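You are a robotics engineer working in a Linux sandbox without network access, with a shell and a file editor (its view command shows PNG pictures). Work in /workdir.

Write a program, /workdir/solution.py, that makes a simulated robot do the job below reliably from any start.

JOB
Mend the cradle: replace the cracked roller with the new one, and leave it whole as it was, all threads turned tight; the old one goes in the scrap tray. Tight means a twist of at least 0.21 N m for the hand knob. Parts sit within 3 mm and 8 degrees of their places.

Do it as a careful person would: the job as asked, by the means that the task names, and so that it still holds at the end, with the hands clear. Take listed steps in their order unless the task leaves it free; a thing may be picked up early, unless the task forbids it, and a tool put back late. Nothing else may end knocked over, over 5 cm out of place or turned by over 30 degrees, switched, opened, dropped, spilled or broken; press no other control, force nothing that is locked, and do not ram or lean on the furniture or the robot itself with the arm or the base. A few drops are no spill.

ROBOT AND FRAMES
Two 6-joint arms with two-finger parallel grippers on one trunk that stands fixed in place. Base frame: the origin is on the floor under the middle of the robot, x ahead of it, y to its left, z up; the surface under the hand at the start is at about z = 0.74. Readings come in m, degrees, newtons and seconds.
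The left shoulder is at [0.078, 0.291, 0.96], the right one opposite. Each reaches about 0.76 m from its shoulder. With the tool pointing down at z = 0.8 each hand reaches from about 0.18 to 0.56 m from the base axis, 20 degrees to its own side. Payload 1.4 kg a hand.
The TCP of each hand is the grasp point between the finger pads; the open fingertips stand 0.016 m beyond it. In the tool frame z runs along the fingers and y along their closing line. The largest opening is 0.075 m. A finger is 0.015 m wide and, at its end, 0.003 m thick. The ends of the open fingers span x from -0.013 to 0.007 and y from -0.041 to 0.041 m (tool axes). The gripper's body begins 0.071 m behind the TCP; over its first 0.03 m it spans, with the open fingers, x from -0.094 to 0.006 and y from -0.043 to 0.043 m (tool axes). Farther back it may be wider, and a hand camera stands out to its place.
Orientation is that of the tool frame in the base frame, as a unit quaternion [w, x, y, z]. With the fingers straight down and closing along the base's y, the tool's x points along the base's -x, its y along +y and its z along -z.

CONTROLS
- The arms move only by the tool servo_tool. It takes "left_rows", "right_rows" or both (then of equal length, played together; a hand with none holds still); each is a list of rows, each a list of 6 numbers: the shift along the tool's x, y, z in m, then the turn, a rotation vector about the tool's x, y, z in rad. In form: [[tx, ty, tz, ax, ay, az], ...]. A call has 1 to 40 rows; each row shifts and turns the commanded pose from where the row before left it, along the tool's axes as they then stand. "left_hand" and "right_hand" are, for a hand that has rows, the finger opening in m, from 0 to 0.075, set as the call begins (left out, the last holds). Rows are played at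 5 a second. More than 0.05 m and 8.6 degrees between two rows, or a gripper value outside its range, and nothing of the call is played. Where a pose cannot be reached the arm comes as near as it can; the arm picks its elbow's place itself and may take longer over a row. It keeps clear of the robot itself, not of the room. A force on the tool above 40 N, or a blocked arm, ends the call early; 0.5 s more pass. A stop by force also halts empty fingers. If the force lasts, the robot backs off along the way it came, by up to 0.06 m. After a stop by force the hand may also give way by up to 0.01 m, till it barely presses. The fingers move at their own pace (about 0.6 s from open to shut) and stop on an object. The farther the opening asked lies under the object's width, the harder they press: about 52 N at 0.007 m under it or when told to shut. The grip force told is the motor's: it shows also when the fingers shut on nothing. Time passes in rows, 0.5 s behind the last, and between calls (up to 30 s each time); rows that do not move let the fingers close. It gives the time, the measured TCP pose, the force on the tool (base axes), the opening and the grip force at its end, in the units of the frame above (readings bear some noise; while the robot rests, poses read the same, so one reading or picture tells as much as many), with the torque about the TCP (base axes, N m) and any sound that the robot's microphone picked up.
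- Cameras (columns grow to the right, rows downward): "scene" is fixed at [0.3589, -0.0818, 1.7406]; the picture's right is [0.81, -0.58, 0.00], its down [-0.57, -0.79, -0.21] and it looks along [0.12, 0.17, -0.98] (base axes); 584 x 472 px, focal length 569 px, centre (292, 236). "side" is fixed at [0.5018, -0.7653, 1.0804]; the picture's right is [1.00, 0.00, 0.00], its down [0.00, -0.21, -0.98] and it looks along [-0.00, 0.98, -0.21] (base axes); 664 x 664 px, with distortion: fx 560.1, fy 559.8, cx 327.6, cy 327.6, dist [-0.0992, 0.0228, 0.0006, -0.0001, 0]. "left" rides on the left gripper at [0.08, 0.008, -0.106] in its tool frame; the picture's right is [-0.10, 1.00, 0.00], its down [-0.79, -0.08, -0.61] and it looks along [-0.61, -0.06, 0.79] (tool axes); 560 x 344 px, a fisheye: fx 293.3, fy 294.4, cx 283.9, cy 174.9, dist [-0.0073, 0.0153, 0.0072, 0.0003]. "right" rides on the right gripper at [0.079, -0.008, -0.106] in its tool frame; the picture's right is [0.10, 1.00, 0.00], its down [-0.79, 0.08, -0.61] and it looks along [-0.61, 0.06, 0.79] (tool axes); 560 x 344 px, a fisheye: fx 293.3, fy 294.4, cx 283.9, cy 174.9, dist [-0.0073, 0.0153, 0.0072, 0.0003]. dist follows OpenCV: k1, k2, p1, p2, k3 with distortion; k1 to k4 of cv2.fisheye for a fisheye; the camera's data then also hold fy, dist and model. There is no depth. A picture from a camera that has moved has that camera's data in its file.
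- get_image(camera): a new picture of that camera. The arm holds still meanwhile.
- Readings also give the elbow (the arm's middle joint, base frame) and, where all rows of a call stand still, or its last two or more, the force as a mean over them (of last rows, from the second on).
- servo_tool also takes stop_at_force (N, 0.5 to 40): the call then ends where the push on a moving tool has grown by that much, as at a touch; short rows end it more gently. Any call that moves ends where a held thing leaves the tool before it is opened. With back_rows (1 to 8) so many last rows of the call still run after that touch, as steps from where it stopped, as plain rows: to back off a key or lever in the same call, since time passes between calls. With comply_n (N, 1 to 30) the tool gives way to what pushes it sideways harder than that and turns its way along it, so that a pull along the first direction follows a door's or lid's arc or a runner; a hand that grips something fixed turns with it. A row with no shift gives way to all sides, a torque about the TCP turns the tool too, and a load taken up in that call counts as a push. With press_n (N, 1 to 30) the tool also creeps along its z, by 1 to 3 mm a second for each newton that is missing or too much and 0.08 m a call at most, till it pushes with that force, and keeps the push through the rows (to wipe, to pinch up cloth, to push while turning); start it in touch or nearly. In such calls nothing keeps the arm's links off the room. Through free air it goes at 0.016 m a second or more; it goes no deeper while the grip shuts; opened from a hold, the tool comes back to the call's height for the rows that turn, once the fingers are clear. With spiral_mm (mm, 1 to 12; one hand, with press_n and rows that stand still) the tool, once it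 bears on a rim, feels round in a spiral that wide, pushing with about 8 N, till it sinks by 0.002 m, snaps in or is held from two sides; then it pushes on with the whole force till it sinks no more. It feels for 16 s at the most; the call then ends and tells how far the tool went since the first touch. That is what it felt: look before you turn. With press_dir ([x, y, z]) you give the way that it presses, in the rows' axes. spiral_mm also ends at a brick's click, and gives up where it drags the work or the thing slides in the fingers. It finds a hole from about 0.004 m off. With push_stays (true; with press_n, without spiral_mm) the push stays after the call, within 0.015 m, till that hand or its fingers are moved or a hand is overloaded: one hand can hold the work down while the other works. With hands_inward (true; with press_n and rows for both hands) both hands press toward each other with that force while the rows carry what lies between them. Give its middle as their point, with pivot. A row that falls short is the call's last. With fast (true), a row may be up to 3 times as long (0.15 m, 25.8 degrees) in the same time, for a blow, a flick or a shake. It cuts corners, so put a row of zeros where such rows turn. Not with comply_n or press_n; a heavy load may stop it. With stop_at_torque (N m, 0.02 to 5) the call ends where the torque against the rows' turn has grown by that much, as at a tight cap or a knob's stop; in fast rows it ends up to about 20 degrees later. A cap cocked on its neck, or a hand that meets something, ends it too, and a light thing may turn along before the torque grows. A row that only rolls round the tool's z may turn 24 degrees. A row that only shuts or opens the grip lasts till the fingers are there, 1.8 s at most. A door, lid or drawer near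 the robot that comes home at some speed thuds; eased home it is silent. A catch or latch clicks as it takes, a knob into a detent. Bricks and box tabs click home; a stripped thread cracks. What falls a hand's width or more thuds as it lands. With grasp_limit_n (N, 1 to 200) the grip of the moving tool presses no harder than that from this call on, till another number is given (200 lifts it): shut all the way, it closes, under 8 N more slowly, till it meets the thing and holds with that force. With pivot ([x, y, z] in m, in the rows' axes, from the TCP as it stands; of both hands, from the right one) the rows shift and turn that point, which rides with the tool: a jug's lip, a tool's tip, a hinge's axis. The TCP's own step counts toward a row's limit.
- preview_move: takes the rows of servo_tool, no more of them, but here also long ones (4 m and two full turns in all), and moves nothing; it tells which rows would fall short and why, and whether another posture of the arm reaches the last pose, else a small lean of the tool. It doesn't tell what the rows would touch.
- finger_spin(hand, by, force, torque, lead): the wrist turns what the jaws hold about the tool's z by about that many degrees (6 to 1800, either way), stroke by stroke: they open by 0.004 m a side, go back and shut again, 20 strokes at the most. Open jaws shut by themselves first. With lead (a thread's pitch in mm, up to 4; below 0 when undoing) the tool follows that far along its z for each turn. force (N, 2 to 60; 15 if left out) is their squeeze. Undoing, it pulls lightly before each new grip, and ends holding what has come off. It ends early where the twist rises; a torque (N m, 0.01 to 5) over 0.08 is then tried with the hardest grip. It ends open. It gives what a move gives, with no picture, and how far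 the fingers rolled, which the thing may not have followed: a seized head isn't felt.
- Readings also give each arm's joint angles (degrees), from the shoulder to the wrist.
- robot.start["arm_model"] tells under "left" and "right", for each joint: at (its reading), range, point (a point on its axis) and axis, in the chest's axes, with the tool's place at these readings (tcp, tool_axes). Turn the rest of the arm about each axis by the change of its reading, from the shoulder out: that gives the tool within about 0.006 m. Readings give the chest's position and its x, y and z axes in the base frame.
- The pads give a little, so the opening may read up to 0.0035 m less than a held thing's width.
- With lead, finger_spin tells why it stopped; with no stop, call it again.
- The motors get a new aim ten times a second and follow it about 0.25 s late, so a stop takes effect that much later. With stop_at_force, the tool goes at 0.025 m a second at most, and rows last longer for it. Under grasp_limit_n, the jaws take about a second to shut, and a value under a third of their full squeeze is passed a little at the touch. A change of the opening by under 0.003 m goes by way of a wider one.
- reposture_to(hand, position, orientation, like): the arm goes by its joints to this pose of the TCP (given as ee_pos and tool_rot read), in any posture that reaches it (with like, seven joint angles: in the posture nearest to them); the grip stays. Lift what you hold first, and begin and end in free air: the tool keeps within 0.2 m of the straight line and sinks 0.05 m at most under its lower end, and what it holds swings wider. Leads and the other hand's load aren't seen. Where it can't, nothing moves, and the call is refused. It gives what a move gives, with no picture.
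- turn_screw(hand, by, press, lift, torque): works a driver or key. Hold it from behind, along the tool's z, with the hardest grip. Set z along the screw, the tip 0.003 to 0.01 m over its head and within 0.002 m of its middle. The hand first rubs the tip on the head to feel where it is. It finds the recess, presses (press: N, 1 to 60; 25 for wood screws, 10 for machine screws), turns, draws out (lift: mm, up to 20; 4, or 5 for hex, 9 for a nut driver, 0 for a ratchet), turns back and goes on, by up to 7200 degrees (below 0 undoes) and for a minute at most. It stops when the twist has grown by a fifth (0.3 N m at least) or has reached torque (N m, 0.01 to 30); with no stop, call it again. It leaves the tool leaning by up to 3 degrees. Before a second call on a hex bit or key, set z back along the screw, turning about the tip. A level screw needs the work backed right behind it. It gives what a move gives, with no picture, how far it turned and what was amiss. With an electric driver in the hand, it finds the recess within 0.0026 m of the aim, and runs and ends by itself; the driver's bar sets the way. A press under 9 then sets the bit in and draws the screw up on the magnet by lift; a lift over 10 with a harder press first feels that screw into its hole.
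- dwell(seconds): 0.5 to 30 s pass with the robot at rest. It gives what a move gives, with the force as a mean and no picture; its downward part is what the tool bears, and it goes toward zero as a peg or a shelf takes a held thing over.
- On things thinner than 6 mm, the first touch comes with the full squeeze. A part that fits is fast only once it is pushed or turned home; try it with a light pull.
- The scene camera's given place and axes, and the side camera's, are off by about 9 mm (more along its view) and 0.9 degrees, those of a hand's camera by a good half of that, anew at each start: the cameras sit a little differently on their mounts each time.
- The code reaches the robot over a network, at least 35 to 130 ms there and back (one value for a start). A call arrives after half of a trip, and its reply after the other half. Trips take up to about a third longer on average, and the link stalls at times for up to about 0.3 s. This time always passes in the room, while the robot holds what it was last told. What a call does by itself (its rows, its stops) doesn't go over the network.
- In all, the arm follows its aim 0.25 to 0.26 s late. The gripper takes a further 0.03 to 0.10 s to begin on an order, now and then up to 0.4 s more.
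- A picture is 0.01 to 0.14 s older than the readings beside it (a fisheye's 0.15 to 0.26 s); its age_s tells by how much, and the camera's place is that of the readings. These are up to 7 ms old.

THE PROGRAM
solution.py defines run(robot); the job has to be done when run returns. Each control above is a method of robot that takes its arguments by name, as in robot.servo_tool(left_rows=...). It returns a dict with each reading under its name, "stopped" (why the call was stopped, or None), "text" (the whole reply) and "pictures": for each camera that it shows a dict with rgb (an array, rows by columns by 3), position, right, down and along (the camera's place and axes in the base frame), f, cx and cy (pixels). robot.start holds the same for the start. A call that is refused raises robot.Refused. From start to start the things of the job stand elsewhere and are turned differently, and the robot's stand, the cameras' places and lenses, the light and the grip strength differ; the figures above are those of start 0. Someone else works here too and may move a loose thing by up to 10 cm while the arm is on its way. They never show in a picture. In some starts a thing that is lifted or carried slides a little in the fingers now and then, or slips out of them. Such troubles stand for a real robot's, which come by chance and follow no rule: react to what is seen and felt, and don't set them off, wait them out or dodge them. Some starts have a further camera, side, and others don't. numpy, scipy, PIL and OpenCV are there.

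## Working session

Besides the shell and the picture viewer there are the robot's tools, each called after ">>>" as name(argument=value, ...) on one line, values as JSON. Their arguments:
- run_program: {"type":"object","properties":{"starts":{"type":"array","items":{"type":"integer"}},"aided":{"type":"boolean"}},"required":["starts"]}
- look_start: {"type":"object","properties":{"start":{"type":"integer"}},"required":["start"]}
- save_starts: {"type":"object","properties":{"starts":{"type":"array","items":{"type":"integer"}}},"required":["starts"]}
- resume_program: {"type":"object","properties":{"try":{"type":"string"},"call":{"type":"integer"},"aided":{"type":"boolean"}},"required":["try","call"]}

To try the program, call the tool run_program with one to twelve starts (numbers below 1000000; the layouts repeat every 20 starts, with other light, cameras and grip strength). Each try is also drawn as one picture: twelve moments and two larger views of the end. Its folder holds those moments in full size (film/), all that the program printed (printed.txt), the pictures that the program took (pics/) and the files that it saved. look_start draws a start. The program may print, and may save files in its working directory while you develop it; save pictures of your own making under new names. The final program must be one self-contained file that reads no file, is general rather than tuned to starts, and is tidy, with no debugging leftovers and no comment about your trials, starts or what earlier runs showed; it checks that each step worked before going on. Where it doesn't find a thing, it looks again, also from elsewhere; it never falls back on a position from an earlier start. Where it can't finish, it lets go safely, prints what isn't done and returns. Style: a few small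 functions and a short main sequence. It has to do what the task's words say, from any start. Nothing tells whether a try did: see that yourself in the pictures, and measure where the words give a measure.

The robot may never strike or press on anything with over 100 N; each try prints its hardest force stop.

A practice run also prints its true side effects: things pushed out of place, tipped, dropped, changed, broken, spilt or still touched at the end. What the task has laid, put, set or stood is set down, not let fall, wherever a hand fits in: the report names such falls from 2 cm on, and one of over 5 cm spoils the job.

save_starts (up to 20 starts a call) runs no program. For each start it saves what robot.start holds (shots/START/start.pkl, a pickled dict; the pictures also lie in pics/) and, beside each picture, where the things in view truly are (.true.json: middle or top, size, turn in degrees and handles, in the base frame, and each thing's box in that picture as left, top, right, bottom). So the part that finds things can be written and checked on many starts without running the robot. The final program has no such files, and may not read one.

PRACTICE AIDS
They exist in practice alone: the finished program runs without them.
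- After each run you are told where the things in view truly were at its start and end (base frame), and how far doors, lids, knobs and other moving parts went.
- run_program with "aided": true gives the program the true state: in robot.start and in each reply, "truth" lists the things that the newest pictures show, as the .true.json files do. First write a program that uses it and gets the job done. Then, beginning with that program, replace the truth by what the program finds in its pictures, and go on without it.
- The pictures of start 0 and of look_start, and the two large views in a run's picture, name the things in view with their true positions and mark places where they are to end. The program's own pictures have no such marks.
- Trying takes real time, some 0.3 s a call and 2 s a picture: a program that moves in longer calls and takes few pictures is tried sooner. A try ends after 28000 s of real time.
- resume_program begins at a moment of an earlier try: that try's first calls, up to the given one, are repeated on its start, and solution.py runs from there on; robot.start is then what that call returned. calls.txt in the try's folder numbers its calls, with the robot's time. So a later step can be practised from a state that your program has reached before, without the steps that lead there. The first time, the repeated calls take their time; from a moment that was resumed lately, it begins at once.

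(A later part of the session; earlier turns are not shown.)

```bash
cd /workdir/dev && cat job.py rec.py; cat build.sh
```

```text
# ------------------------------------------------------------------ the job

def get_ready(bench):
    """Find the things, calibrate the arms that can get at the cradle and keep a place free for the frame."""
    bench.survey()
    hands = [arm for arm in bench.arms if np.linalg.norm((bench.cradle.at[:3, 3] - arm.told.points[0])[:2]) < 0.66]
    bench.hands = [arm for arm in hands if calibrate(bench, arm)]
    if not bench.hands:
        raise Trouble("the cradle is out of reach")
    bench.kept = grown(under(placed(plan_aside(bench, bench.frame)[2], bench.frame.parts)), 0.02)


def lay_new_roller_ready(bench):
    """If the new roller can only be had by an awkward grasp, lay it where it can be taken well."""
    goals = shift(z=0.02) @ bench.seat(bench.new)[None]
    say("   direct %.1f" % carry_costs(bench, bench.new, goals).min())  #D
    if carry_costs(bench, bench.new, goals).min() > 5:
        bring_near(bench, bench.new, goals)


def lift_frame_off(bench):
    if bench.frame.holder is bench.cradle:
        arm, grasp, _ = plan_aside(bench, bench.frame)
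        take(bench, arm, bench.frame, grasp)
        lay_aside(bench, bench.frame)


def in_tray(bench):
    return (abs((inverse(bench.tray.at) @ bench.old.pose)[:2, 3]) < 0.04).all()


def scrap_old_roller(bench):
    old = bench.old
    if in_tray(bench):
        return
    spots = np.array([shift(x, y, old.height + 0.004) for x, y in ((0, 0), (-0.015, 0), (0.015, 0))])
    fetch(bench, old, bench.tray.at @ spots)
    index, turn = best_turn(bench, old, bench.tray.at @ spots)
    place = spots[index] @ old.turns[turn]
    travel(bench, old.holder, shift(z=0.06) @ bench.tray.at @ place @ inverse(old.at))
    bench.look(old.holder, bench.tray, span=45)
    set_down(bench, old, bench.tray.at @ place)


def put_back(bench, thing):
    """Fit the new roller or the frame into the cradle."""
    fetch(bench, thing, bench.seat(thing)[None])
    arm = thing.holder
    insert(bench, thing, thing.turns[best_turn(bench, thing, bench.seat(thing)[None])[1]])
    thing.at, thing.holder = bench.seats[thing], bench.cradle
    let_go(arm, thing)
    say("   put", in_cradle(bench, thing))  #D


def recover(bench):
    """Get both hands empty and clear, and look at the table anew."""
    for arm in bench.arms:
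        if arm.parked:
            continue
        for load in bench.held(arm):
            if not load.width[0] < arm.width < load.width[1]:
                load.pass_to(None)
        if not bench.held(arm) and not arm.opening:
            arm.release(min(OPEN, arm.width + 0.014))
        arm.rise(0.03)
        for load in bench.held(arm):
            lay_aside(bench, load)
    bench.survey()


def attempt(bench, step, *arguments):
    """Do a step; after trouble, recover and do it again."""
    for tries_left in range(4, -1, -1):
        try:
            say("STEP", step.__name__)  #D
            if tries_left < 4:
                recover(bench)
            return step(bench, *arguments)
        except Trouble as trouble:
            say("TROUBLE", trouble)  #D
            if not tries_left:
                raise


def job(robot):
    bench = Bench(robot)
    attempt(bench, get_ready)
    attempt(bench, lay_new_roller_ready)
    for knob in bench.knobs:
        attempt(bench, unscrew, knob)
    attempt(bench, lift_frame_off)
    attempt(bench, scrap_old_roller)
    attempt(bench, put_back, bench.new)
    attempt(bench, put_back, bench.frame)
    for knob in bench.knobs[::-1]:
        attempt(bench, screw_on, knob)
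    for arm in bench.hands:
        park(bench, arm)


import pickle, glob, os
np.set_printoptions(precision=2, suppress=True, linewidth=200)
REPLAY = None
class Rec:
    def __init__(s, robot):
        s.robot = robot; s.start = robot.start; s.Refused = robot.Refused; s.notes = []; s.truth = {}; s.t = 0; s.n = 0; s.old = []
        if REPLAY:
            s.old = pickle.load(open(f"/workdir/runs/{REPLAY[0]}/log.pkl", "rb"))[:REPLAY[1] + 1]; s.start = s.old[0][2]
        s.log = [("start", {}, s.start)]
        s.take(s.start)
    def take(s, r):
        s.t = r.get("time_s", s.t)
        if "truth" in r: s.truth = r["truth"]
        if "left_ee_pos" in r: s.last = r
    def __getattr__(s, name):
        def call(**kw):
            s.n += 1
            if s.n < len(s.old):
                n0, kw0, r2 = s.old[s.n]; assert n0 == name, f"replay differs at {s.n}: {n0} {name}"
                s.log.append(s.old[s.n]); r = dict(r2)
                if r.get("pictures"): r["pictures"] = {c: {**p, "rgb": cv2.imdecode(p["rgb"], 1)} for c, p in r["pictures"].items()}
                s.take(r); return r
            r = getattr(s.robot, name)(**kw); s.take(r)
            r2 = dict(r)
            if r.get("pictures"):
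                r2["pictures"] = {c: {**p, "rgb": cv2.imencode(".png", p["rgb"], [cv2.IMWRITE_PNG_COMPRESSION, 1])[1]} for c, p in r["pictures"].items()}
            s.log.append((name, kw, r2))
            if r.get("stopped"): s.say("STOP", r["stopped"])
            return r
        return call
    def say(s, *a):
        s.notes.append(f"[{s.n} {s.t:.0f}s] " + " ".join(str(x) for x in a))
    def dump(s):
        pickle.dump(s.log, open("log.pkl", "wb")); pickle.dump(FITS, open("fits.pkl", "wb")); open("notes.txt", "w").write("\n".join(s.notes) + "\n")
def things(R, name): return [t for t in R.truth if t["name"] == name]
def err(A, B): return np.r_[(A[:3, 3] - B[:3, 3]) * 1000, np.degrees(rotvec(A @ inverse(B)))]
def true_of(bench, thing, T=None):
    names = {"cradle": "roller cradle", "new roller": "roller"}
    c = things(REC, names.get(thing.name, thing.name))
    if not c: return None
    T = thing.pose if T is None else T
    return min(c, key=lambda t: np.linalg.norm(np.array(t["centre"]) - T[:3, 3]))
def versus(bench, thing, T=None):
    T = thing.pose if T is None else T
    t = true_of(bench, thing, T)
    if t is None: return ""
    return "| truth-me %s yaw %.0f foot %.3f tilt %s" % (((np.array(t["centre"][:2]) - T[:2, 3]) * 1000).round(), (t["yaw"] - heading(T[:, 1]) + 180) % 180 - 90, t["foot_top_z"][0], t["tilt"])
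def in_cradle(bench, thing):
    t, c = true_of(bench, thing), true_of(bench, bench.cradle)
    if t is None or c is None: return ""
    yaw = c["yaw"] + 180 * round((heading(bench.cradle.at[:, 0]) - c["yaw"]) / 180)
    p = apply(inverse(shift(*c["centre"][:2], TABLE) @ yawed(yaw) @ bench.seats[thing]), t["centre"]) - [0, 0, {"hand knob": .008, "keeper frame": .015}.get(thing.name, 0)]
    return "%s yaw %.0f tilt %s" % ((p * 1000).round(1), (t["yaw"] - c["yaw"] + 90) % 180 - 90, t["tilt"])
FITS = []
def shot(view, found):
    parts = placed(inverse(view.pose) @ found.pose, found.parts); hiding = placed(inverse(view.pose), view.hiding)
    uv = [view.pixels(visible_outline(view, p, parts + list(hiding))[0]) for p in parts if p.paint]
    FITS.append((REC.n, np.vstack(uv).astype(np.float32)))
def run(robot):
    global say, REC
    R = REC = Rec(robot); say = R.say
    try: job(R)
    except Exception:
        import traceback; R.say(traceback.format_exc()); print(traceback.format_exc()[-600:])
    R.dump()
#!/bin/bash
cd /workdir/dev; cat $(for f in "$@"; do echo $f.py; done) > ../solution.py; python -c "import ast;ast.parse(open('../solution.py').read())"
```

>>> run_program(starts=[0,1,2,3,5,7,9,11,12,17], aided=true)

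```text
start 0: the program ran to its end; ended at 254 s after 105 calls; force stops 0; side effects: none; picture: runs/013_start0/film.png
truly, at the start (base frame, m): roller cradle middle [0.475, 0.062, 0.775], turned -28.0 degrees; roller middle [0.426, 0.088, 0.782], turned -28.0 degrees; roller middle [0.745, -0.065, 0.764], turned -24.0 degrees; roller middle [0.524, 0.035, 0.782], turned -28.0 degrees; keeper frame middle [0.475, 0.062, 0.807], turned -28.0 degrees; hand knob middle [0.385, 0.11, 0.806], turned -28.0 degrees; hand knob middle [0.565, 0.013, 0.806], turned -28.0 degrees; cracked roller middle [0.475, 0.062, 0.782], turned -28.0 degrees; turn scrap top [0.322, 0.246, 0.744], turned -60.0 degrees; scrap tray middle [0.322, 0.246, 0.757], turned -60.0 degrees
truly, at the end (base frame, m): roller cradle middle [0.475, 0.062, 0.775], turned -28.0 degrees; roller middle [0.426, 0.088, 0.782], turned -28.0 degrees; roller middle [0.745, -0.065, 0.764], turned -24.0 degrees; roller middle [0.524, 0.035, 0.782], turned -28.0 degrees; keeper frame middle [0.475, 0.062, 0.807], turned -28.0 degrees; hand knob middle [0.385, 0.11, 0.806], turned -28.0 degrees; hand knob middle [0.565, 0.013, 0.806], turned -28.0 degrees; cracked roller middle [0.475, 0.062, 0.782], turned -28.0 degrees; turn scrap top [0.322, 0.246, 0.744], turned -60.0 degrees; scrap tray middle [0.322, 0.246, 0.757], turned -60.0 degrees; roller leaflet middle [0.783, 0.205, 0.873], turned -53.0 degrees; spares tray middle [0.792, -0.224, 0.746], turned -54.0 degrees
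 1481, in run
    try: job(R)
         ~~~^^^
  File "solution.py", line 1406, in job
    attempt(bench, get_ready)
    ~~~~~~~^^^^^^^^^^^^^^^^^^
  File "solution.py", line 1397, in attempt
    return step(bench, *arguments)
  File "solution.py", line 1326, in get_ready
    bench.hands = [arm for arm in hands if calibrate(bench, arm)]
                                           ~~~~~~~~~^^^^^^^^^^^^
  File "solution.py", line 1073, in calibrate
    raise Trouble(f"the {arm.side} hand's pictures of the cradle do not agree")
<run_path>.Trouble: the left hand's pictures of the cradle do not agree

start 1: the program ran to its end; ended at 621 s after 239 calls; force stops 0; side effects: turn worn is still touched; picture: runs/013_start1/film.png
truly, at the start (base frame, m): roller cradle middle [0.479, 0.114, 0.775], turned -22.0 degrees; roller middle [0.427, 0.134, 0.782], turned -22.0 degrees; roller middle [0.586, -0.117, 0.764], turned -137.0 degrees; roller middle [0.53, 0.093, 0.782], turned -22.0 degrees; keeper frame middle [0.479, 0.114, 0.807], turned -22.0 degrees; hand knob middle [0.384, 0.152, 0.806], turned -22.0 degrees; hand knob middle [0.573, 0.076, 0.806], turned -22.0 degrees; cracked roller middle [0.479, 0.114, 0.782], turned -22.0 degrees; turn scrap top [0.264, 0.291, 0.744], turned -84.0 degrees; scrap tray middle [0.264, 0.291, 0.757], turned -84.0 degrees; roller leaflet middle [0.681, 0.311, 0.873], turned -36.0 degrees
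truly, at the end (base frame, m): roller cradle middle [0.479, 0.114, 0.775], turned -22.0 degrees; roller middle [0.426, 0.135, 0.782], turned -22.0 degrees; roller middle [0.586, -0.117, 0.764], turned -137.0 degrees; roller middle [0.531, 0.093, 0.782], turned -22.0 degrees; keeper frame middle [0.346, 0.528, 0.755], turned 75.0 degrees; hand knob middle [0.3, 0.157, 0.748], turned -158.0 degrees; hand knob middle [0.455, -0.043, 0.748], turned 26.0 degrees; cracked roller middle [0.478, 0.113, 0.782], turned 159.0 degrees; turn scrap top [0.264, 0.291, 0.744], turned -84.0 degrees; roller leaflet middle [0.681, 0.311, 0.873], turned -36.0 degrees; scrap tray middle [0.264, 0.291, 0.757], turned -84.0 degrees
step(bench, *arguments)
  File "solution.py", line 1356, in scrap_old_roller
    fetch(bench, old, bench.tray.at @ spots)
    ~~~~~^^^^^^^^^^^^^^^^^^^^^^^^^^^^^^^^^^^
  File "solution.py", line 1184, in fetch
    take(bench, bench.hands[hand], thing, thing.grasps[grasp])
    ~~~~^^^^^^^^^^^^^^^^^^^^^^^^^^^^^^^^^^^^^^^^^^^^^^^^^^^^^^
  File "solution.py", line 1112, in take
    check_grip(arm, thing)
    ~~~~~~~~~~^^^^^^^^^^^^
  File "solution.py", line 783, in check_grip
    raise Trouble(f"the fingers are not on the {thing.name}")
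<run_path>.Trouble: the fingers are not on the cracked roller

start 2: the program ran to its end; ended at 181 s after 79 calls; force stops 0; side effects: none; picture: runs/013_start2/film.png
truly, at the start (base frame, m): roller cradle middle [0.443, -0.042, 0.775], turned -1.0 degrees; roller middle [0.387, -0.041, 0.782], turned -1.0 degrees; roller middle [0.742, -0.207, 0.767], turned -145.0 degrees; roller middle [0.499, -0.043, 0.782], turned -1.0 degrees; keeper frame middle [0.443, -0.042, 0.807], turned -1.0 degrees; hand knob middle [0.341, -0.04, 0.806], turned -1.0 degrees; hand knob middle [0.545, -0.044, 0.806], turned -1.0 degrees; cracked roller middle [0.443, -0.042, 0.782], turned -1.0 degrees; turn scrap top [0.301, 0.195, 0.744], turned -51.0 degrees; scrap tray middle [0.301, 0.195, 0.757], turned -51.0 degrees; roller leaflet middle [0.674, 0.199, 0.873], turned -34.0 degrees
truly, at the end (base frame, m): roller cradle middle [0.443, -0.042, 0.775], turned -1.0 degrees; roller middle [0.387, -0.041, 0.782], turned -1.0 degrees; roller middle [0.742, -0.207, 0.767], turned -145.0 degrees; roller middle [0.499, -0.043, 0.782], turned -1.0 degrees; keeper frame middle [0.443, -0.042, 0.807], turned -1.0 degrees; hand knob middle [0.341, -0.04, 0.806], turned -1.0 degrees; hand knob middle [0.545, -0.044, 0.806], turned -1.0 degrees; cracked roller middle [0.443, -0.042, 0.782], turned -1.0 degrees; turn scrap top [0.301, 0.195, 0.744], turned -51.0 degrees; scrap tray middle [0.301, 0.195, 0.757], turned -51.0 degrees; roller leaflet middle [0.674, 0.199, 0.873], turned -34.0 degrees
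 1481, in run
    try: job(R)
         ~~~^^^
  File "solution.py", line 1406, in job
    attempt(bench, get_ready)
    ~~~~~~~^^^^^^^^^^^^^^^^^^
  File "solution.py", line 1397, in attempt
    return step(bench, *arguments)
  File "solution.py", line 1326, in get_ready
    bench.hands = [arm for arm in hands if calibrate(bench, arm)]
                                           ~~~~~~~~~^^^^^^^^^^^^
  File "solution.py", line 1073, in calibrate
    raise Trouble(f"the {arm.side} hand's pictures of the cradle do not agree")
<run_path>.Trouble: the left hand's pictures of the cradle do not agree

start 3: the program ran to its end; ended at 849 s after 366 calls; force stops 0; side effects: turn worn is still touched; picture: runs/013_start3/film.png
truly, at the start (base frame, m): roller cradle middle [0.498, 0.052, 0.775], turned -7.0 degrees; roller middle [0.442, 0.059, 0.782], turned -7.0 degrees; roller middle [0.755, -0.112, 0.767], turned 85.0 degrees; roller middle [0.553, 0.045, 0.782], turned -7.0 degrees; keeper frame middle [0.498, 0.052, 0.807], turned -7.0 degrees; hand knob middle [0.396, 0.065, 0.806], turned -7.0 degrees; hand knob middle [0.599, 0.039, 0.806], turned -7.0 degrees; cracked roller middle [0.498, 0.052, 0.782], turned -7.0 degrees; turn scrap top [0.23, 0.396, 0.744], turned -67.0 degrees; scrap tray middle [0.23, 0.396, 0.757], turned -67.0 degrees; spares tray middle [0.677, -0.129, 0.746], turned -30.0 degrees
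truly, at the end (base frame, m): roller cradle middle [0.498, 0.052, 0.775], turned -7.0 degrees; roller middle [0.442, 0.059, 0.782], turned -7.0 degrees; roller middle [0.412, 0.236, 0.764], turned -54.0 degrees; roller middle [0.554, 0.044, 0.782], turned -8.0 degrees; keeper frame middle [0.426, 0.588, 0.755], turned 137.0 degrees; hand knob middle [0.324, 0.128, 0.748], turned 120.0 degrees; hand knob middle [0.608, 0.184, 0.748], turned -22.0 degrees; cracked roller middle [0.498, 0.052, 0.782], turned -8.0 degrees; turn scrap top [0.23, 0.396, 0.744], turned -67.0 degrees; spares tray middle [0.677, -0.129, 0.746], turned -30.0 degrees; roller leaflet middle [0.773, 0.293, 0.873], turned -34.0 degrees; scrap tray middle [0.23, 0.396, 0.757], turned -67.0 degrees
step(bench, *arguments)
  File "solution.py", line 1356, in scrap_old_roller
    fetch(bench, old, bench.tray.at @ spots)
    ~~~~~^^^^^^^^^^^^^^^^^^^^^^^^^^^^^^^^^^^
  File "solution.py", line 1184, in fetch
    take(bench, bench.hands[hand], thing, thing.grasps[grasp])
    ~~~~^^^^^^^^^^^^^^^^^^^^^^^^^^^^^^^^^^^^^^^^^^^^^^^^^^^^^^
  File "solution.py", line 1112, in take
    check_grip(arm, thing)
    ~~~~~~~~~~^^^^^^^^^^^^
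  File "solution.py", line 783, in check_grip
    raise Trouble(f"the fingers are not on the {thing.name}")
<run_path>.Trouble: the fingers are not on the cracked roller

start 5: the program ran to its end; ended at 1560 s after 826 calls; force stops 0; side effects: none; picture: runs/013_start5/film.png
truly, at the start (base frame, m): roller cradle middle [0.489, 0.133, 0.775], turned -72.0 degrees; roller middle [0.472, 0.186, 0.782], turned -72.0 degrees; roller middle [0.748, -0.184, 0.767], turned 99.0 degrees; roller middle [0.507, 0.08, 0.782], turned -72.0 degrees; keeper frame middle [0.489, 0.133, 0.807], turned -72.0 degrees; hand knob middle [0.458, 0.23, 0.806], turned -72.0 degrees; hand knob middle [0.521, 0.036, 0.806], turned -72.0 degrees; cracked roller middle [0.489, 0.133, 0.782], turned -72.0 degrees; turn scrap top [0.283, 0.277, 0.744], turned -17.0 degrees; scrap tray middle [0.283, 0.277, 0.757], turned -17.0 degrees; roller leaflet middle [0.71, 0.303, 0.873], turned -37.0 degrees
truly, at the end (base frame, m): roller cradle middle [0.489, 0.133, 0.775], turned -72.0 degrees; roller middle [0.472, 0.187, 0.782], turned -72.0 degrees; roller middle [0.489, 0.134, 0.782], turned -72.0 degrees; roller middle [0.506, 0.081, 0.782], turned -72.0 degrees; keeper frame middle [0.49, 0.133, 0.807], turned -72.0 degrees; hand knob middle [0.458, 0.23, 0.806], turned 24.0 degrees; hand knob middle [0.521, 0.036, 0.806], turned 29.0 degrees; cracked roller middle [0.284, 0.279, 0.768], turned -17.0 degrees; turn scrap top [0.283, 0.277, 0.744], turned -17.0 degrees; scrap tray middle [0.283, 0.277, 0.757], turned -17.0 degrees

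start 7: the program ran to its end; ended at 849 s after 379 calls; force stops 0; side effects: none; picture: runs/013_start7/film.png
truly, at the start (base frame, m): roller cradle middle [0.467, -0.368, 0.775], turned -81.0 degrees; roller middle [0.458, -0.312, 0.782], turned -81.0 degrees; roller middle [0.5, -0.654, 0.764], turned -80.0 degrees; roller middle [0.475, -0.423, 0.782], turned -81.0 degrees; keeper frame middle [0.467, -0.368, 0.807], turned -81.0 degrees; hand knob middle [0.451, -0.267, 0.806], turned -81.0 degrees; hand knob middle [0.482, -0.468, 0.806], turned -81.0 degrees; cracked roller middle [0.467, -0.368, 0.782], turned -81.0 degrees; turn scrap top [0.46, 0.079, 0.744], turned -108.0 degrees; scrap tray middle [0.46, 0.079, 0.757], turned -108.0 degrees; spares tray middle [0.44, -0.565, 0.746], turned -90.0 degrees
truly, at the end (base frame, m): roller cradle middle [0.466, -0.368, 0.775], turned -81.0 degrees; roller middle [0.457, -0.313, 0.782], turned -81.0 degrees; roller middle [0.467, -0.367, 0.782], turned 99.0 degrees; roller middle [0.475, -0.422, 0.782], turned -81.0 degrees; keeper frame middle [0.465, -0.367, 0.807], turned -81.0 degrees; hand knob middle [0.451, -0.267, 0.811], turned 140.0 degrees; hand knob middle [0.314, -0.418, 0.748], turned -87.0 degrees; cracked roller middle [0.461, 0.061, 0.768], turned -109.0 degrees; turn scrap top [0.46, 0.08, 0.744], turned -108.0 degrees
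    ~~~~~~^^^^^^^^^^^^^^^^^^^^^^^^^^^^^^^^^^^^
  File "solution.py", line 1245, in engage
    reach_for(bench, strokes.arm, knob, inverse(knob.pose) @ knob_axis(knob) @ knob_grasps([middle], [strokes.tilt])[0])
    ~~~~~~~~~^^^^^^^^^^^^^^^^^^^^^^^^^^^^^^^^^^^^^^^^^^^^^^^^^^^^^^^^^^^^^^^^^^^^^^^^^^^^^^^^^^^^^^^^^^^^^^^^^^^^^^^^^^^
  File "solution.py", line 1101, in reach_for
    bench.look(arm, thing, span=45)
    ~~~~~~~~~~^^^^^^^^^^^^^^^^^^^^^
  File "solution.py", line 901, in look
    raise Trouble(f"the {thing.name} is not where it was")
<run_path>.Trouble: the cradle is not where it was

start 9: the program ran to its end; ended at 235 s after 120 calls; force stops 0; side effects: none; picture: runs/013_start9/film.png
truly, at the start (base frame, m): roller cradle middle [0.504, 0.057, 0.775], turned -24.0 degrees; roller middle [0.453, 0.08, 0.782], turned -24.0 degrees; roller middle [0.746, -0.235, 0.767], turned -168.0 degrees; roller middle [0.556, 0.035, 0.782], turned -24.0 degrees; keeper frame middle [0.504, 0.057, 0.807], turned -24.0 degrees; hand knob middle [0.411, 0.098, 0.806], turned -24.0 degrees; hand knob middle [0.598, 0.016, 0.806], turned -24.0 degrees; cracked roller middle [0.504, 0.057, 0.782], turned -24.0 degrees; turn scrap top [0.269, 0.165, 0.744], turned -51.0 degrees; scrap tray middle [0.269, 0.165, 0.757], turned -51.0 degrees
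truly, at the end (base frame, m): roller cradle middle [0.479, 0.004, 0.775], turned -36.0 degrees; roller middle [0.434, 0.037, 0.782], turned -36.0 degrees; roller middle [0.746, -0.235, 0.767], turned -168.0 degrees; roller middle [0.524, -0.029, 0.782], turned 144.0 degrees; keeper frame middle [0.48, 0.004, 0.807], turned -36.0 degrees; hand knob middle [0.397, 0.064, 0.806], turned -36.0 degrees; hand knob middle [0.562, -0.056, 0.806], turned 35.0 degrees; cracked roller middle [0.479, 0.004, 0.782], turned -36.0 degrees; turn scrap top [0.269, 0.165, 0.744], turned -51.0 degrees

    ~~~~~~^^^^^^^^^^^^^^^^^^^^^^^^^^^^^^^^^^^
  File "solution.py", line 1245, in engage
    reach_for(bench, strokes.arm, knob, inverse(knob.pose) @ knob_axis(knob) @ knob_grasps([middle], [strokes.tilt])[0])
    ~~~~~~~~~^^^^^^^^^^^^^^^^^^^^^^^^^^^^^^^^^^^^^^^^^^^^^^^^^^^^^^^^^^^^^^^^^^^^^^^^^^^^^^^^^^^^^^^^^^^^^^^^^^^^^^^^^^^
  File "solution.py", line 1101, in reach_for
    bench.look(arm, thing, span=45)
    ~~~~~~~~~~^^^^^^^^^^^^^^^^^^^^^
  File "solution.py", line 901, in look
    raise Trouble(f"the {thing.name} is not where it was")
<run_path>.Trouble: the cradle is not where it was

start 11: the program ran to its end; ended at 950 s after 430 calls; force stops 0; side effects: turn leaflet is still touched; picture: runs/013_start11/film.png
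truly, at the start (base frame, m): roller cradle middle [0.505, 0.021, 0.775], turned -11.0 degrees; roller middle [0.45, 0.032, 0.782], turned -11.0 degrees; roller middle [0.6, -0.257, 0.767], turned 83.0 degrees; roller middle [0.56, 0.011, 0.782], turned -11.0 degrees; keeper frame middle [0.505, 0.021, 0.807], turned -11.0 degrees; hand knob middle [0.405, 0.04, 0.806], turned -11.0 degrees; hand knob middle [0.605, 0.002, 0.806], turned -11.0 degrees; cracked roller middle [0.505, 0.021, 0.782], turned -11.0 degrees; turn scrap top [0.275, 0.192, 0.744], turned -23.0 degrees; scrap tray middle [0.275, 0.192, 0.757], turned -23.0 degrees; roller leaflet middle [0.638, 0.278, 0.873], turned -44.0 degrees
truly, at the end (base frame, m): roller cradle middle [0.505, 0.021, 0.775], turned -11.0 degrees; roller middle [0.449, 0.032, 0.782], turned -11.0 degrees; roller middle [0.504, 0.021, 0.782], turned 169.0 degrees; roller middle [0.559, 0.01, 0.782], turned -11.0 degrees; keeper frame middle [0.504, 0.022, 0.807], turned -11.0 degrees; hand knob middle [0.405, 0.04, 0.813], turned -94.0 degrees; hand knob middle [0.561, -0.143, 0.748], turned -26.0 degrees; cracked roller middle [0.276, 0.19, 0.768], turned -23.0 degrees; turn scrap top [0.275, 0.193, 0.744], turned -23.0 degrees; roller leaflet middle [0.642, 0.244, 0.873], turned -41.0 degrees; scrap tray middle [0.275, 0.193, 0.757], turned -23.0 degrees
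 run
    try: job(R)
         ~~~^^^
  File "solution.py", line 1415, in job
    attempt(bench, screw_on, knob)
    ~~~~~~~^^^^^^^^^^^^^^^^^^^^^^^
  File "solution.py", line 1397, in attempt
    return step(bench, *arguments)
  File "solution.py", line 1318, in screw_on
    tighten(bench, knob, strokes)
    ~~~~~~~^^^^^^^^^^^^^^^^^^^^^^
  File "solution.py", line 1296, in tighten
    check_grip(arm, knob)
    ~~~~~~~~~~^^^^^^^^^^^
  File "solution.py", line 783, in check_grip
    raise Trouble(f"the fingers are not on the {thing.name}")
<run_path>.Trouble: the fingers are not on the hand knob

start 12: the program ran to its end; ended at 112 s after 49 calls; force stops 1, the hardest at 40 N; side effects: none; picture: runs/013_start12/film.png
truly, at the start (base frame, m): roller cradle middle [0.493, 0.039, 0.775], turned -9.0 degrees; roller middle [0.438, 0.048, 0.782], turned -9.0 degrees; roller middle [0.785, -0.209, 0.767], turned -130.0 degrees; roller middle [0.549, 0.031, 0.782], turned -9.0 degrees; keeper frame middle [0.493, 0.039, 0.807], turned -9.0 degrees; hand knob middle [0.392, 0.055, 0.806], turned -9.0 degrees; hand knob middle [0.594, 0.024, 0.806], turned -9.0 degrees; cracked roller middle [0.493, 0.039, 0.782], turned -9.0 degrees; turn scrap top [0.258, 0.178, 0.744], turned -55.0 degrees; scrap tray middle [0.258, 0.178, 0.757], turned -55.0 degrees
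truly, at the end (base frame, m): roller cradle middle [0.493, 0.039, 0.775], turned -9.0 degrees; roller middle [0.439, 0.048, 0.782], turned -9.0 degrees; roller middle [0.785, -0.209, 0.767], turned -130.0 degrees; roller middle [0.549, 0.031, 0.782], turned -9.0 degrees; keeper frame middle [0.493, 0.039, 0.807], turned -9.0 degrees; hand knob middle [0.392, 0.055, 0.806], turned -9.0 degrees; hand knob middle [0.594, 0.024, 0.806], turned -9.0 degrees; cracked roller middle [0.494, 0.039, 0.782], turned -9.0 degrees; turn scrap top [0.258, 0.178, 0.744], turned -55.0 degrees; roller leaflet middle [0.793, 0.169, 0.873], turned -27.0 degrees; scrap tray middle [0.258, 0.178, 0.757], turned -55.0 degrees; spares tray middle [0.832, -0.243, 0.746], turned -50.0 degrees
 1481, in run
    try: job(R)
         ~~~^^^
  File "solution.py", line 1406, in job
    attempt(bench, get_ready)
    ~~~~~~~^^^^^^^^^^^^^^^^^^
  File "solution.py", line 1397, in attempt
    return step(bench, *arguments)
  File "solution.py", line 1326, in get_ready
    bench.hands = [arm for arm in hands if calibrate(bench, arm)]
                                           ~~~~~~~~~^^^^^^^^^^^^
  File "solution.py", line 1073, in calibrate
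    raise Trouble(f"the {arm.side} hand's pictures of the cradle do not agree")
<run_path>.Trouble: the left hand's pictures of the cradle do not agree

start 17: the program ran to its end; ended at 1333 s after 525 calls; force stops 0; side effects: none; picture: runs/013_start17/film.png
truly, at the start (base frame, m): roller cradle middle [0.491, -0.075, 0.775], turned -39.0 degrees; roller middle [0.448, -0.039, 0.782], turned -39.0 degrees; roller middle [0.611, -0.22, 0.764], turned -51.0 degrees; roller middle [0.534, -0.111, 0.782], turned -39.0 degrees; keeper frame middle [0.491, -0.075, 0.807], turned -39.0 degrees; hand knob middle [0.412, -0.01, 0.806], turned -39.0 degrees; hand knob middle [0.57, -0.14, 0.806], turned -39.0 degrees; cracked roller middle [0.491, -0.075, 0.782], turned -39.0 degrees; turn scrap top [0.193, 0.196, 0.744], turned -74.0 degrees; scrap tray middle [0.193, 0.196, 0.757], turned -74.0 degrees; spares tray middle [0.693, -0.252, 0.746], turned -57.0 degrees
truly, at the end (base frame, m): roller cradle middle [0.491, -0.075, 0.775], turned -39.0 degrees; roller middle [0.448, -0.039, 0.782], turned -39.0 degrees; roller middle [0.492, -0.076, 0.782], turned -40.0 degrees; roller middle [0.534, -0.111, 0.782], turned -39.0 degrees; keeper frame middle [0.345, 0.433, 0.755], turned 47.0 degrees; hand knob middle [0.367, 0.06, 0.748], turned 23.0 degrees; hand knob middle [0.504, -0.262, 0.748], turned -114.0 degrees; cracked roller middle [0.188, 0.154, 0.787], turned -14.0 degrees; turn scrap top [0.193, 0.196, 0.744], turned -74.0 degrees; scrap tray middle [0.193, 0.196, 0.757], turned -74.0 degrees
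e 1481, in run
    try: job(R)
         ~~~^^^
  File "solution.py", line 1413, in job
    attempt(bench, put_back, bench.frame)
    ~~~~~~~^^^^^^^^^^^^^^^^^^^^^^^^^^^^^^
  File "solution.py", line 1396, in attempt
    recover(bench)
    ~~~~~~~^^^^^^^
  File "solution.py", line 1387, in recover
    bench.survey()
    ~~~~~~~~~~~~^^
  File "solution.py", line 884, in survey
    seek(self, lost[0], lost)
    ~~~~^^^^^^^^^^^^^^^^^^^^^
  File "solution.py", line 1093, in seek
    raise Trouble(f"the {thing.name} is nowhere to be seen")
<run_path>.Trouble: the cracked roller is nowhere to be seen
```

```bash
cd /workdir/dev; mkdir -p v013 && cp *.py v013/; for s in 0 2 12; do echo "=== $s"; grep -v -E "land|sink|File|\^|~|^    [a-z]" ../runs/013_start$s/notes.txt | cut -c1-170 | head -42; done
```

```text
=== 0
[0 0s] STEP get_ready
[0 0s]    travel left [970.39   0.    60.  ] [  98.3   516.56 1020.  ]
[1 4s]    travel right [971.44   0.    60.  ] [  98.3  -516.76 1020.  ]
[3 9s]    find cradle 0.03 0.84 0.97 574 | truth-me [-8. 12.] yaw -0 foot 0.740 tilt 0
[3 9s]    find scrap tray 0.03 0.67 0.97 202 | truth-me [-6. 13.] yaw -1 foot 0.740 tilt 0
[3 9s]    find new roller 0.03 0.81 0.99 100 | truth-me [-13.  11.] yaw -1 foot 0.740 tilt 0
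[3 9s]    travel left [926.73   0.    60.  ] [467.41  59.27 926.73]
[5 20s]    travel left [917.38   0.    60.  ] [482.79  80.13 893.38]
[7 22s]    travel left [906.62   0.    58.09] [429.9   78.02 908.  ]
[9 25s]    travel left [902.     0.    58.29] [515.24  33.78 890.  ]
[11 28s]    travel left [909.28   0.    60.  ] [434.28  49.74 890.  ]
[13 32s]    travel left [907.57   0.    58.81] [513.74  34.66 890.  ]
[15 36s]    cal 0.89 [ -2.13 -13.96   5.69  -4.51  -1.3    4.9 ]
[15 36s]    cal 0.88 [-7.07  4.28 -4.26  0.45  0.91 -0.1 ]
[15 36s]    cal 0.89 [ 2.24 -1.21  3.23 -0.45 -0.35 -0.16]
[15 36s]    cal 0.95 [ 3.82 -4.67  5.78 -0.63 -1.31  0.2 ]
[15 36s]    cal 0.90 [ 2.02 -4.57  1.19 -0.1   0.13  0.3 ]
[15 36s]    cal 0.88 [11.23 -1.8   7.53 -0.54 -2.36  0.07]
[15 36s] calib left 6 9.9 [-0.23 -3.2   3.95 -4.52 -2.27  5.21] [ 10.6  -12.39   1.96]
[15 36s]    travel left [902.43  50.    60.  ] [  98.3   516.56 1020.  ]
[16 45s]    travel right [922.32   0.    60.  ] [453.72  25.83 922.32]
[18 52s]    travel right [902.   0.  60.] [443.23  50.19 890.  ]
[20 54s]    travel right [908.28   0.    60.  ] [413.91  61.67 905.6 ]
[22 57s]    travel right [914.   0.  60.] [509.17  14.13 890.  ]
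[24 60s]    travel right [914.   0.  60.] [466.8    4.12 890.  ]
[26 65s]    travel right [909.95   0.    59.83] [506.91  12.55 890.  ]
[28 69s]    cal 0.96 [-10.32  24.93   3.96   3.31   0.66  -2.27]
[28 69s]    cal 0.90 [ 2.    2.39  4.63  0.54 -0.18  0.11]
[28 69s]    cal 0.84 [-3.36  1.4  -1.8   0.33  0.53  0.02]
[28 69s]    cal 0.96 [-7.93 -7.25 -8.45 -0.37  1.46  0.23]
[28 69s]    cal 0.93 [-4.29 -0.4  -3.83 -0.38  0.43  0.02]
[28 69s]    cal 0.73 [ 2.27  3.36  5.05  0.56 -0.55  0.32]
[28 69s] calib right 6 12.0 [-1.39 -1.76  1.1  -0.98 -2.56  1.54] [ 13.99 -17.05   7.55]
[28 69s] TROUBLE the right hand's pictures of the cradle do not agree
[28 69s] STEP get_ready
[29 73s]    travel right [910.72   0.    60.  ] [  98.3  -516.76 1020.  ]
[31 80s]    find cradle 0.03 0.88 0.97 573 | truth-me [-8. 12.] yaw -0 foot 0.740 tilt 0
[31 80s]    find scrap tray 0.03 0.68 0.97 202 | truth-me [-6. 13.] yaw -1 foot 0.740 tilt 0
[31 80s]    find new roller 0.03 0.82 0.99 100 | truth-me [-13.  11.] yaw -1 foot 0.740 tilt 0
[32 80s]    find cradle 0.03 0.88 0.97 574 | truth-me [-8. 12.] yaw -0 foot 0.740 tilt 0
[32 80s]    find scrap tray 0.03 0.68 0.97 202 | truth-me [-6. 13.] yaw -1 foot 0.740 tilt 0
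[32 80s]    find new roller 0.03 0.82 0.99 100 | truth-me [-13.  11.] yaw -1 foot 0.740 tilt 0
=== 2
[0 0s] STEP get_ready
[0 0s]    travel left [970.96   0.    60.  ] [  98.2   516.66 1020.  ]
[1 5s]    travel right [1011.55    0.     60.  ] [  98.2  -516.66 1020.  ]
[3 9s]    find cradle 0.03 0.86 0.95 638 | truth-me [ 5. -9.] yaw -0 foot 0.740 tilt 0
[3 9s]    find scrap tray 0.03 0.63 1.00 202 
[3 9s]    find new roller 0.03 0.83 1.00 100 | truth-me [  1. -10.] yaw -0 foot 0.735 tilt 11
[3 9s]    travel left [925.61 200.    60.  ] [419.26 -16.19 925.61]
[5 19s]    travel left [917.38   0.    60.  ] [443.3   -3.01 893.38]
[7 21s]    travel left [916.69   0.    60.  ] [475.22 -16.09 904.25]
[9 24s]    travel left [902.   0.  60.] [378.12 -22.05 890.  ]
[11 27s]    travel left [909.65   0.    59.63] [389.96 -23.79 890.  ]
[13 32s]    travel left [910.4   0.   60. ] [376.9  -20.82 890.  ]
[15 36s]    cal 0.95 [ 6.05 18.03 -3.25  4.74  2.47  0.97]
[15 36s]    cal 0.95 [ -6.82   3.25 -12.19   1.14   1.97  -0.18]
[15 36s]    cal 0.93 [ 32.13 -26.21  40.66  -3.51  -4.56   0.03]
[15 36s]    cal 0.87 [-7.21 -3.1   3.11 -2.13 -0.71 -0.02]
[15 36s]    cal 0.82 [-10.81  23.6  -14.56   3.03   1.28   0.38]
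[15 36s]    cal 0.87 [-6.7   4.35 -4.35  0.47  1.43 -0.07]
[15 36s] calib left 6 44.1 [0.31 0.01 0.62 3.98 2.37 0.65] [-26.34  15.07  -1.86]
[15 36s] TROUBLE the left hand's pictures of the cradle do not agree
[15 36s] STEP get_ready
[16 40s]    travel left [930.89 150.    60.  ] [  98.2   516.66 1020.  ]
[18 45s]    find cradle 0.03 0.85 0.95 638 | truth-me [ 5. -9.] yaw -0 foot 0.740 tilt 0
[18 45s]    find scrap tray 0.03 0.63 1.00 202 
[18 45s]    find new roller 0.03 0.84 1.00 100 | truth-me [  1. -10.] yaw -0 foot 0.735 tilt 11
[19 45s]    find cradle 0.03 0.86 0.95 638 | truth-me [ 5. -9.] yaw -0 foot 0.740 tilt 0
[19 45s]    find scrap tray 0.03 0.63 1.00 202 
[19 45s]    find new roller 0.03 0.84 1.00 100 | truth-me [  1. -10.] yaw -0 foot 0.735 tilt 11
[19 45s]    travel left [925.61 200.    60.  ] [419.28 -16.21 925.61]
[21 56s]    travel left [917.38   0.    60.  ] [443.32  -3.03 893.38]
[23 58s]    travel left [915.43   0.    60.  ] [475.24 -16.12 904.25]
[25 61s]    travel left [902.   0.  60.] [378.14 -22.07 890.  ]
[27 64s]    travel left [907.61   0.    57.76] [389.98 -23.81 890.  ]
[29 69s]    travel left [910.39   0.    60.  ] [376.92 -20.84 890.  ]
[31 72s]    cal 0.94 [ 1.77 21.84 -5.94  5.18  3.07  0.9 ]
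[31 72s]    cal 0.96 [ -5.3    0.48 -10.51   1.04   1.73  -0.37]
[31 72s]    cal 0.15 [ 36.26 -22.59  26.62  -2.97   2.65  -0.67]
[31 72s]    cal 0.86 [ 20.2  -34.08  35.19  -5.04  -3.48  -0.09]
[31 72s]    cal 0.82 [-17.71  34.48 -19.59   1.9    0.28   0.55]
[31 72s]    cal 0.86 [-5.3   0.02  0.1  -0.53  0.47  0.06]
[31 72s] calib left 5 29.0 [ 1.6   1.8  -1.55  4.98  2.54  1.85] [-30.47   4.03  -4.46]
[31 72s] TROUBLE the left hand's pictures of the cradle do not agree
=== 12
[0 0s] STEP get_ready
[0 0s]    travel left [1020.    0.   60.] [  98.3   516.56 1020.  ]
[1 4s]    travel right [1020.    0.   60.] [  98.3  -516.76 1020.  ]
[3 9s]    find cradle 0.03 0.81 0.97 561 | truth-me [-5.  3.] yaw -0 foot 0.740 tilt 0
[3 9s]    find scrap tray 0.03 0.65 0.92 199 | truth-me [-3.  2.] yaw 1 foot 0.740 tilt 0
[3 9s]    find new roller 0.03 0.76 0.98 100 | truth-me [-10.   5.] yaw -1 foot 0.739 tilt 3
[3 9s]    travel left [937.61 150.    59.96] [476.95  48.93 925.61]
[5 18s]    travel left [916.43   0.    60.  ] [493.85  68.74 892.43]
[7 20s]    travel left [910.15   0.    60.  ] [434.12  48.43 907.85]
[9 23s]    travel left [902.     0.    59.07] [531.9   37.31 890.  ]
[11 26s]    travel left [911.29   0.    60.  ] [449.49  36.21 890.  ]
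[13 30s]    travel left [910.52   0.    60.  ] [529.94  38.4  890.  ]
[15 34s]    cal 0.23 [ 33.16 -43.27   0.33   0.18  -1.4   11.76]
[15 34s]    cal 0.92 [-7.37 -6.99 -4.87 -0.96 -0.2   3.91]
[15 34s]    cal 0.91 [ 6.55 -4.01 10.6  -1.32 -2.12 -0.11]
[15 34s]    cal 0.89 [13.77 -8.58 14.04 -1.28 -1.98  0.11]
[15 34s]    cal 0.83 [ -8.88   2.33 -11.46   0.75   2.18  -0.02]
[15 34s]    cal 0.89 [22.49 -6.04 20.6  -1.38 -3.58  0.27]
[15 34s] calib left 5 23.8 [-0.65 -8.31 11.66 -7.27 -0.09  3.55] [ 8.58 12.54 12.64]
[15 34s] TROUBLE the left hand's pictures of the cradle do not agree
[15 34s] STEP get_ready
[16 40s] STOP stopped in row 10 (left hand): the force on the tool passed its limit at 40 N (the readings are from after the stop); the commanded pose is now the measured
[16 40s] TROUBLE the left arm stopped in row 10 (left hand): the force on the tool passed its limit at 40 N (the readings are from after the stop); the commanded pose is 
[16 40s] STEP get_ready
[17 40s] STOP stopped in row 1 (left hand): the arm was blocked (hand on something outside); the commanded pose is now the measured one
[17 40s] TROUBLE the left arm stopped in row 1 (left hand): the arm was blocked (hand on something outside); the commanded pose is now the measured one
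[17 40s] STEP get_ready
[18 42s]    travel left [964.28 200.    60.  ] [  98.3   516.56 1020.  ]
[20 49s]    find cradle 0.03 0.85 0.97 561 | truth-me [-6.  3.] yaw -0 foot 0.740 tilt 0
[20 49s]    find scrap tray 0.03 0.65 0.91 199 | truth-me [-3.  2.] yaw 1 foot 0.740 tilt 0
[20 49s]    find new roller 0.03 0.80 0.98 100 | truth-me [-10.   5.] yaw -1 foot 0.739 tilt 3
[21 49s]    find cradle 0.03 0.84 0.97 562 | truth-me [-5.  3.] yaw -0 foot 0.740 tilt 0
[21 49s]    find scrap tray 0.03 0.66 0.90 199 | truth-me [-3.  1.] yaw 1 foot 0.740 tilt 0
[21 49s]    find new roller 0.03 0.79 0.98 100 | truth-me [-10.   5.] yaw -1 foot 0.739 tilt 3
[21 49s]    travel left [925.61 200.    58.97] [477.24  48.85 925.61]
[23 59s]    travel left [916.43   0.    60.  ] [494.13  68.68 892.43]
[25 62s]    travel left [915.8   0.   60. ] [434.41  48.36 907.85]
[27 65s]    travel left [890.     0.    57.99] [532.19  37.24 890.  ]
[29 67s]    travel left [914.   0.  60.] [449.78  36.13 890.  ]
[31 71s]    travel left [914.   0.  60.] [530.23  38.33 890.  ]
[33 76s]    cal 0.91 [  7.7  -18.21  10.23  -3.15  -3.29   3.94]
[33 76s]    cal 0.93 [-3.6   0.36 -2.88  0.01  0.65 -0.11]
```

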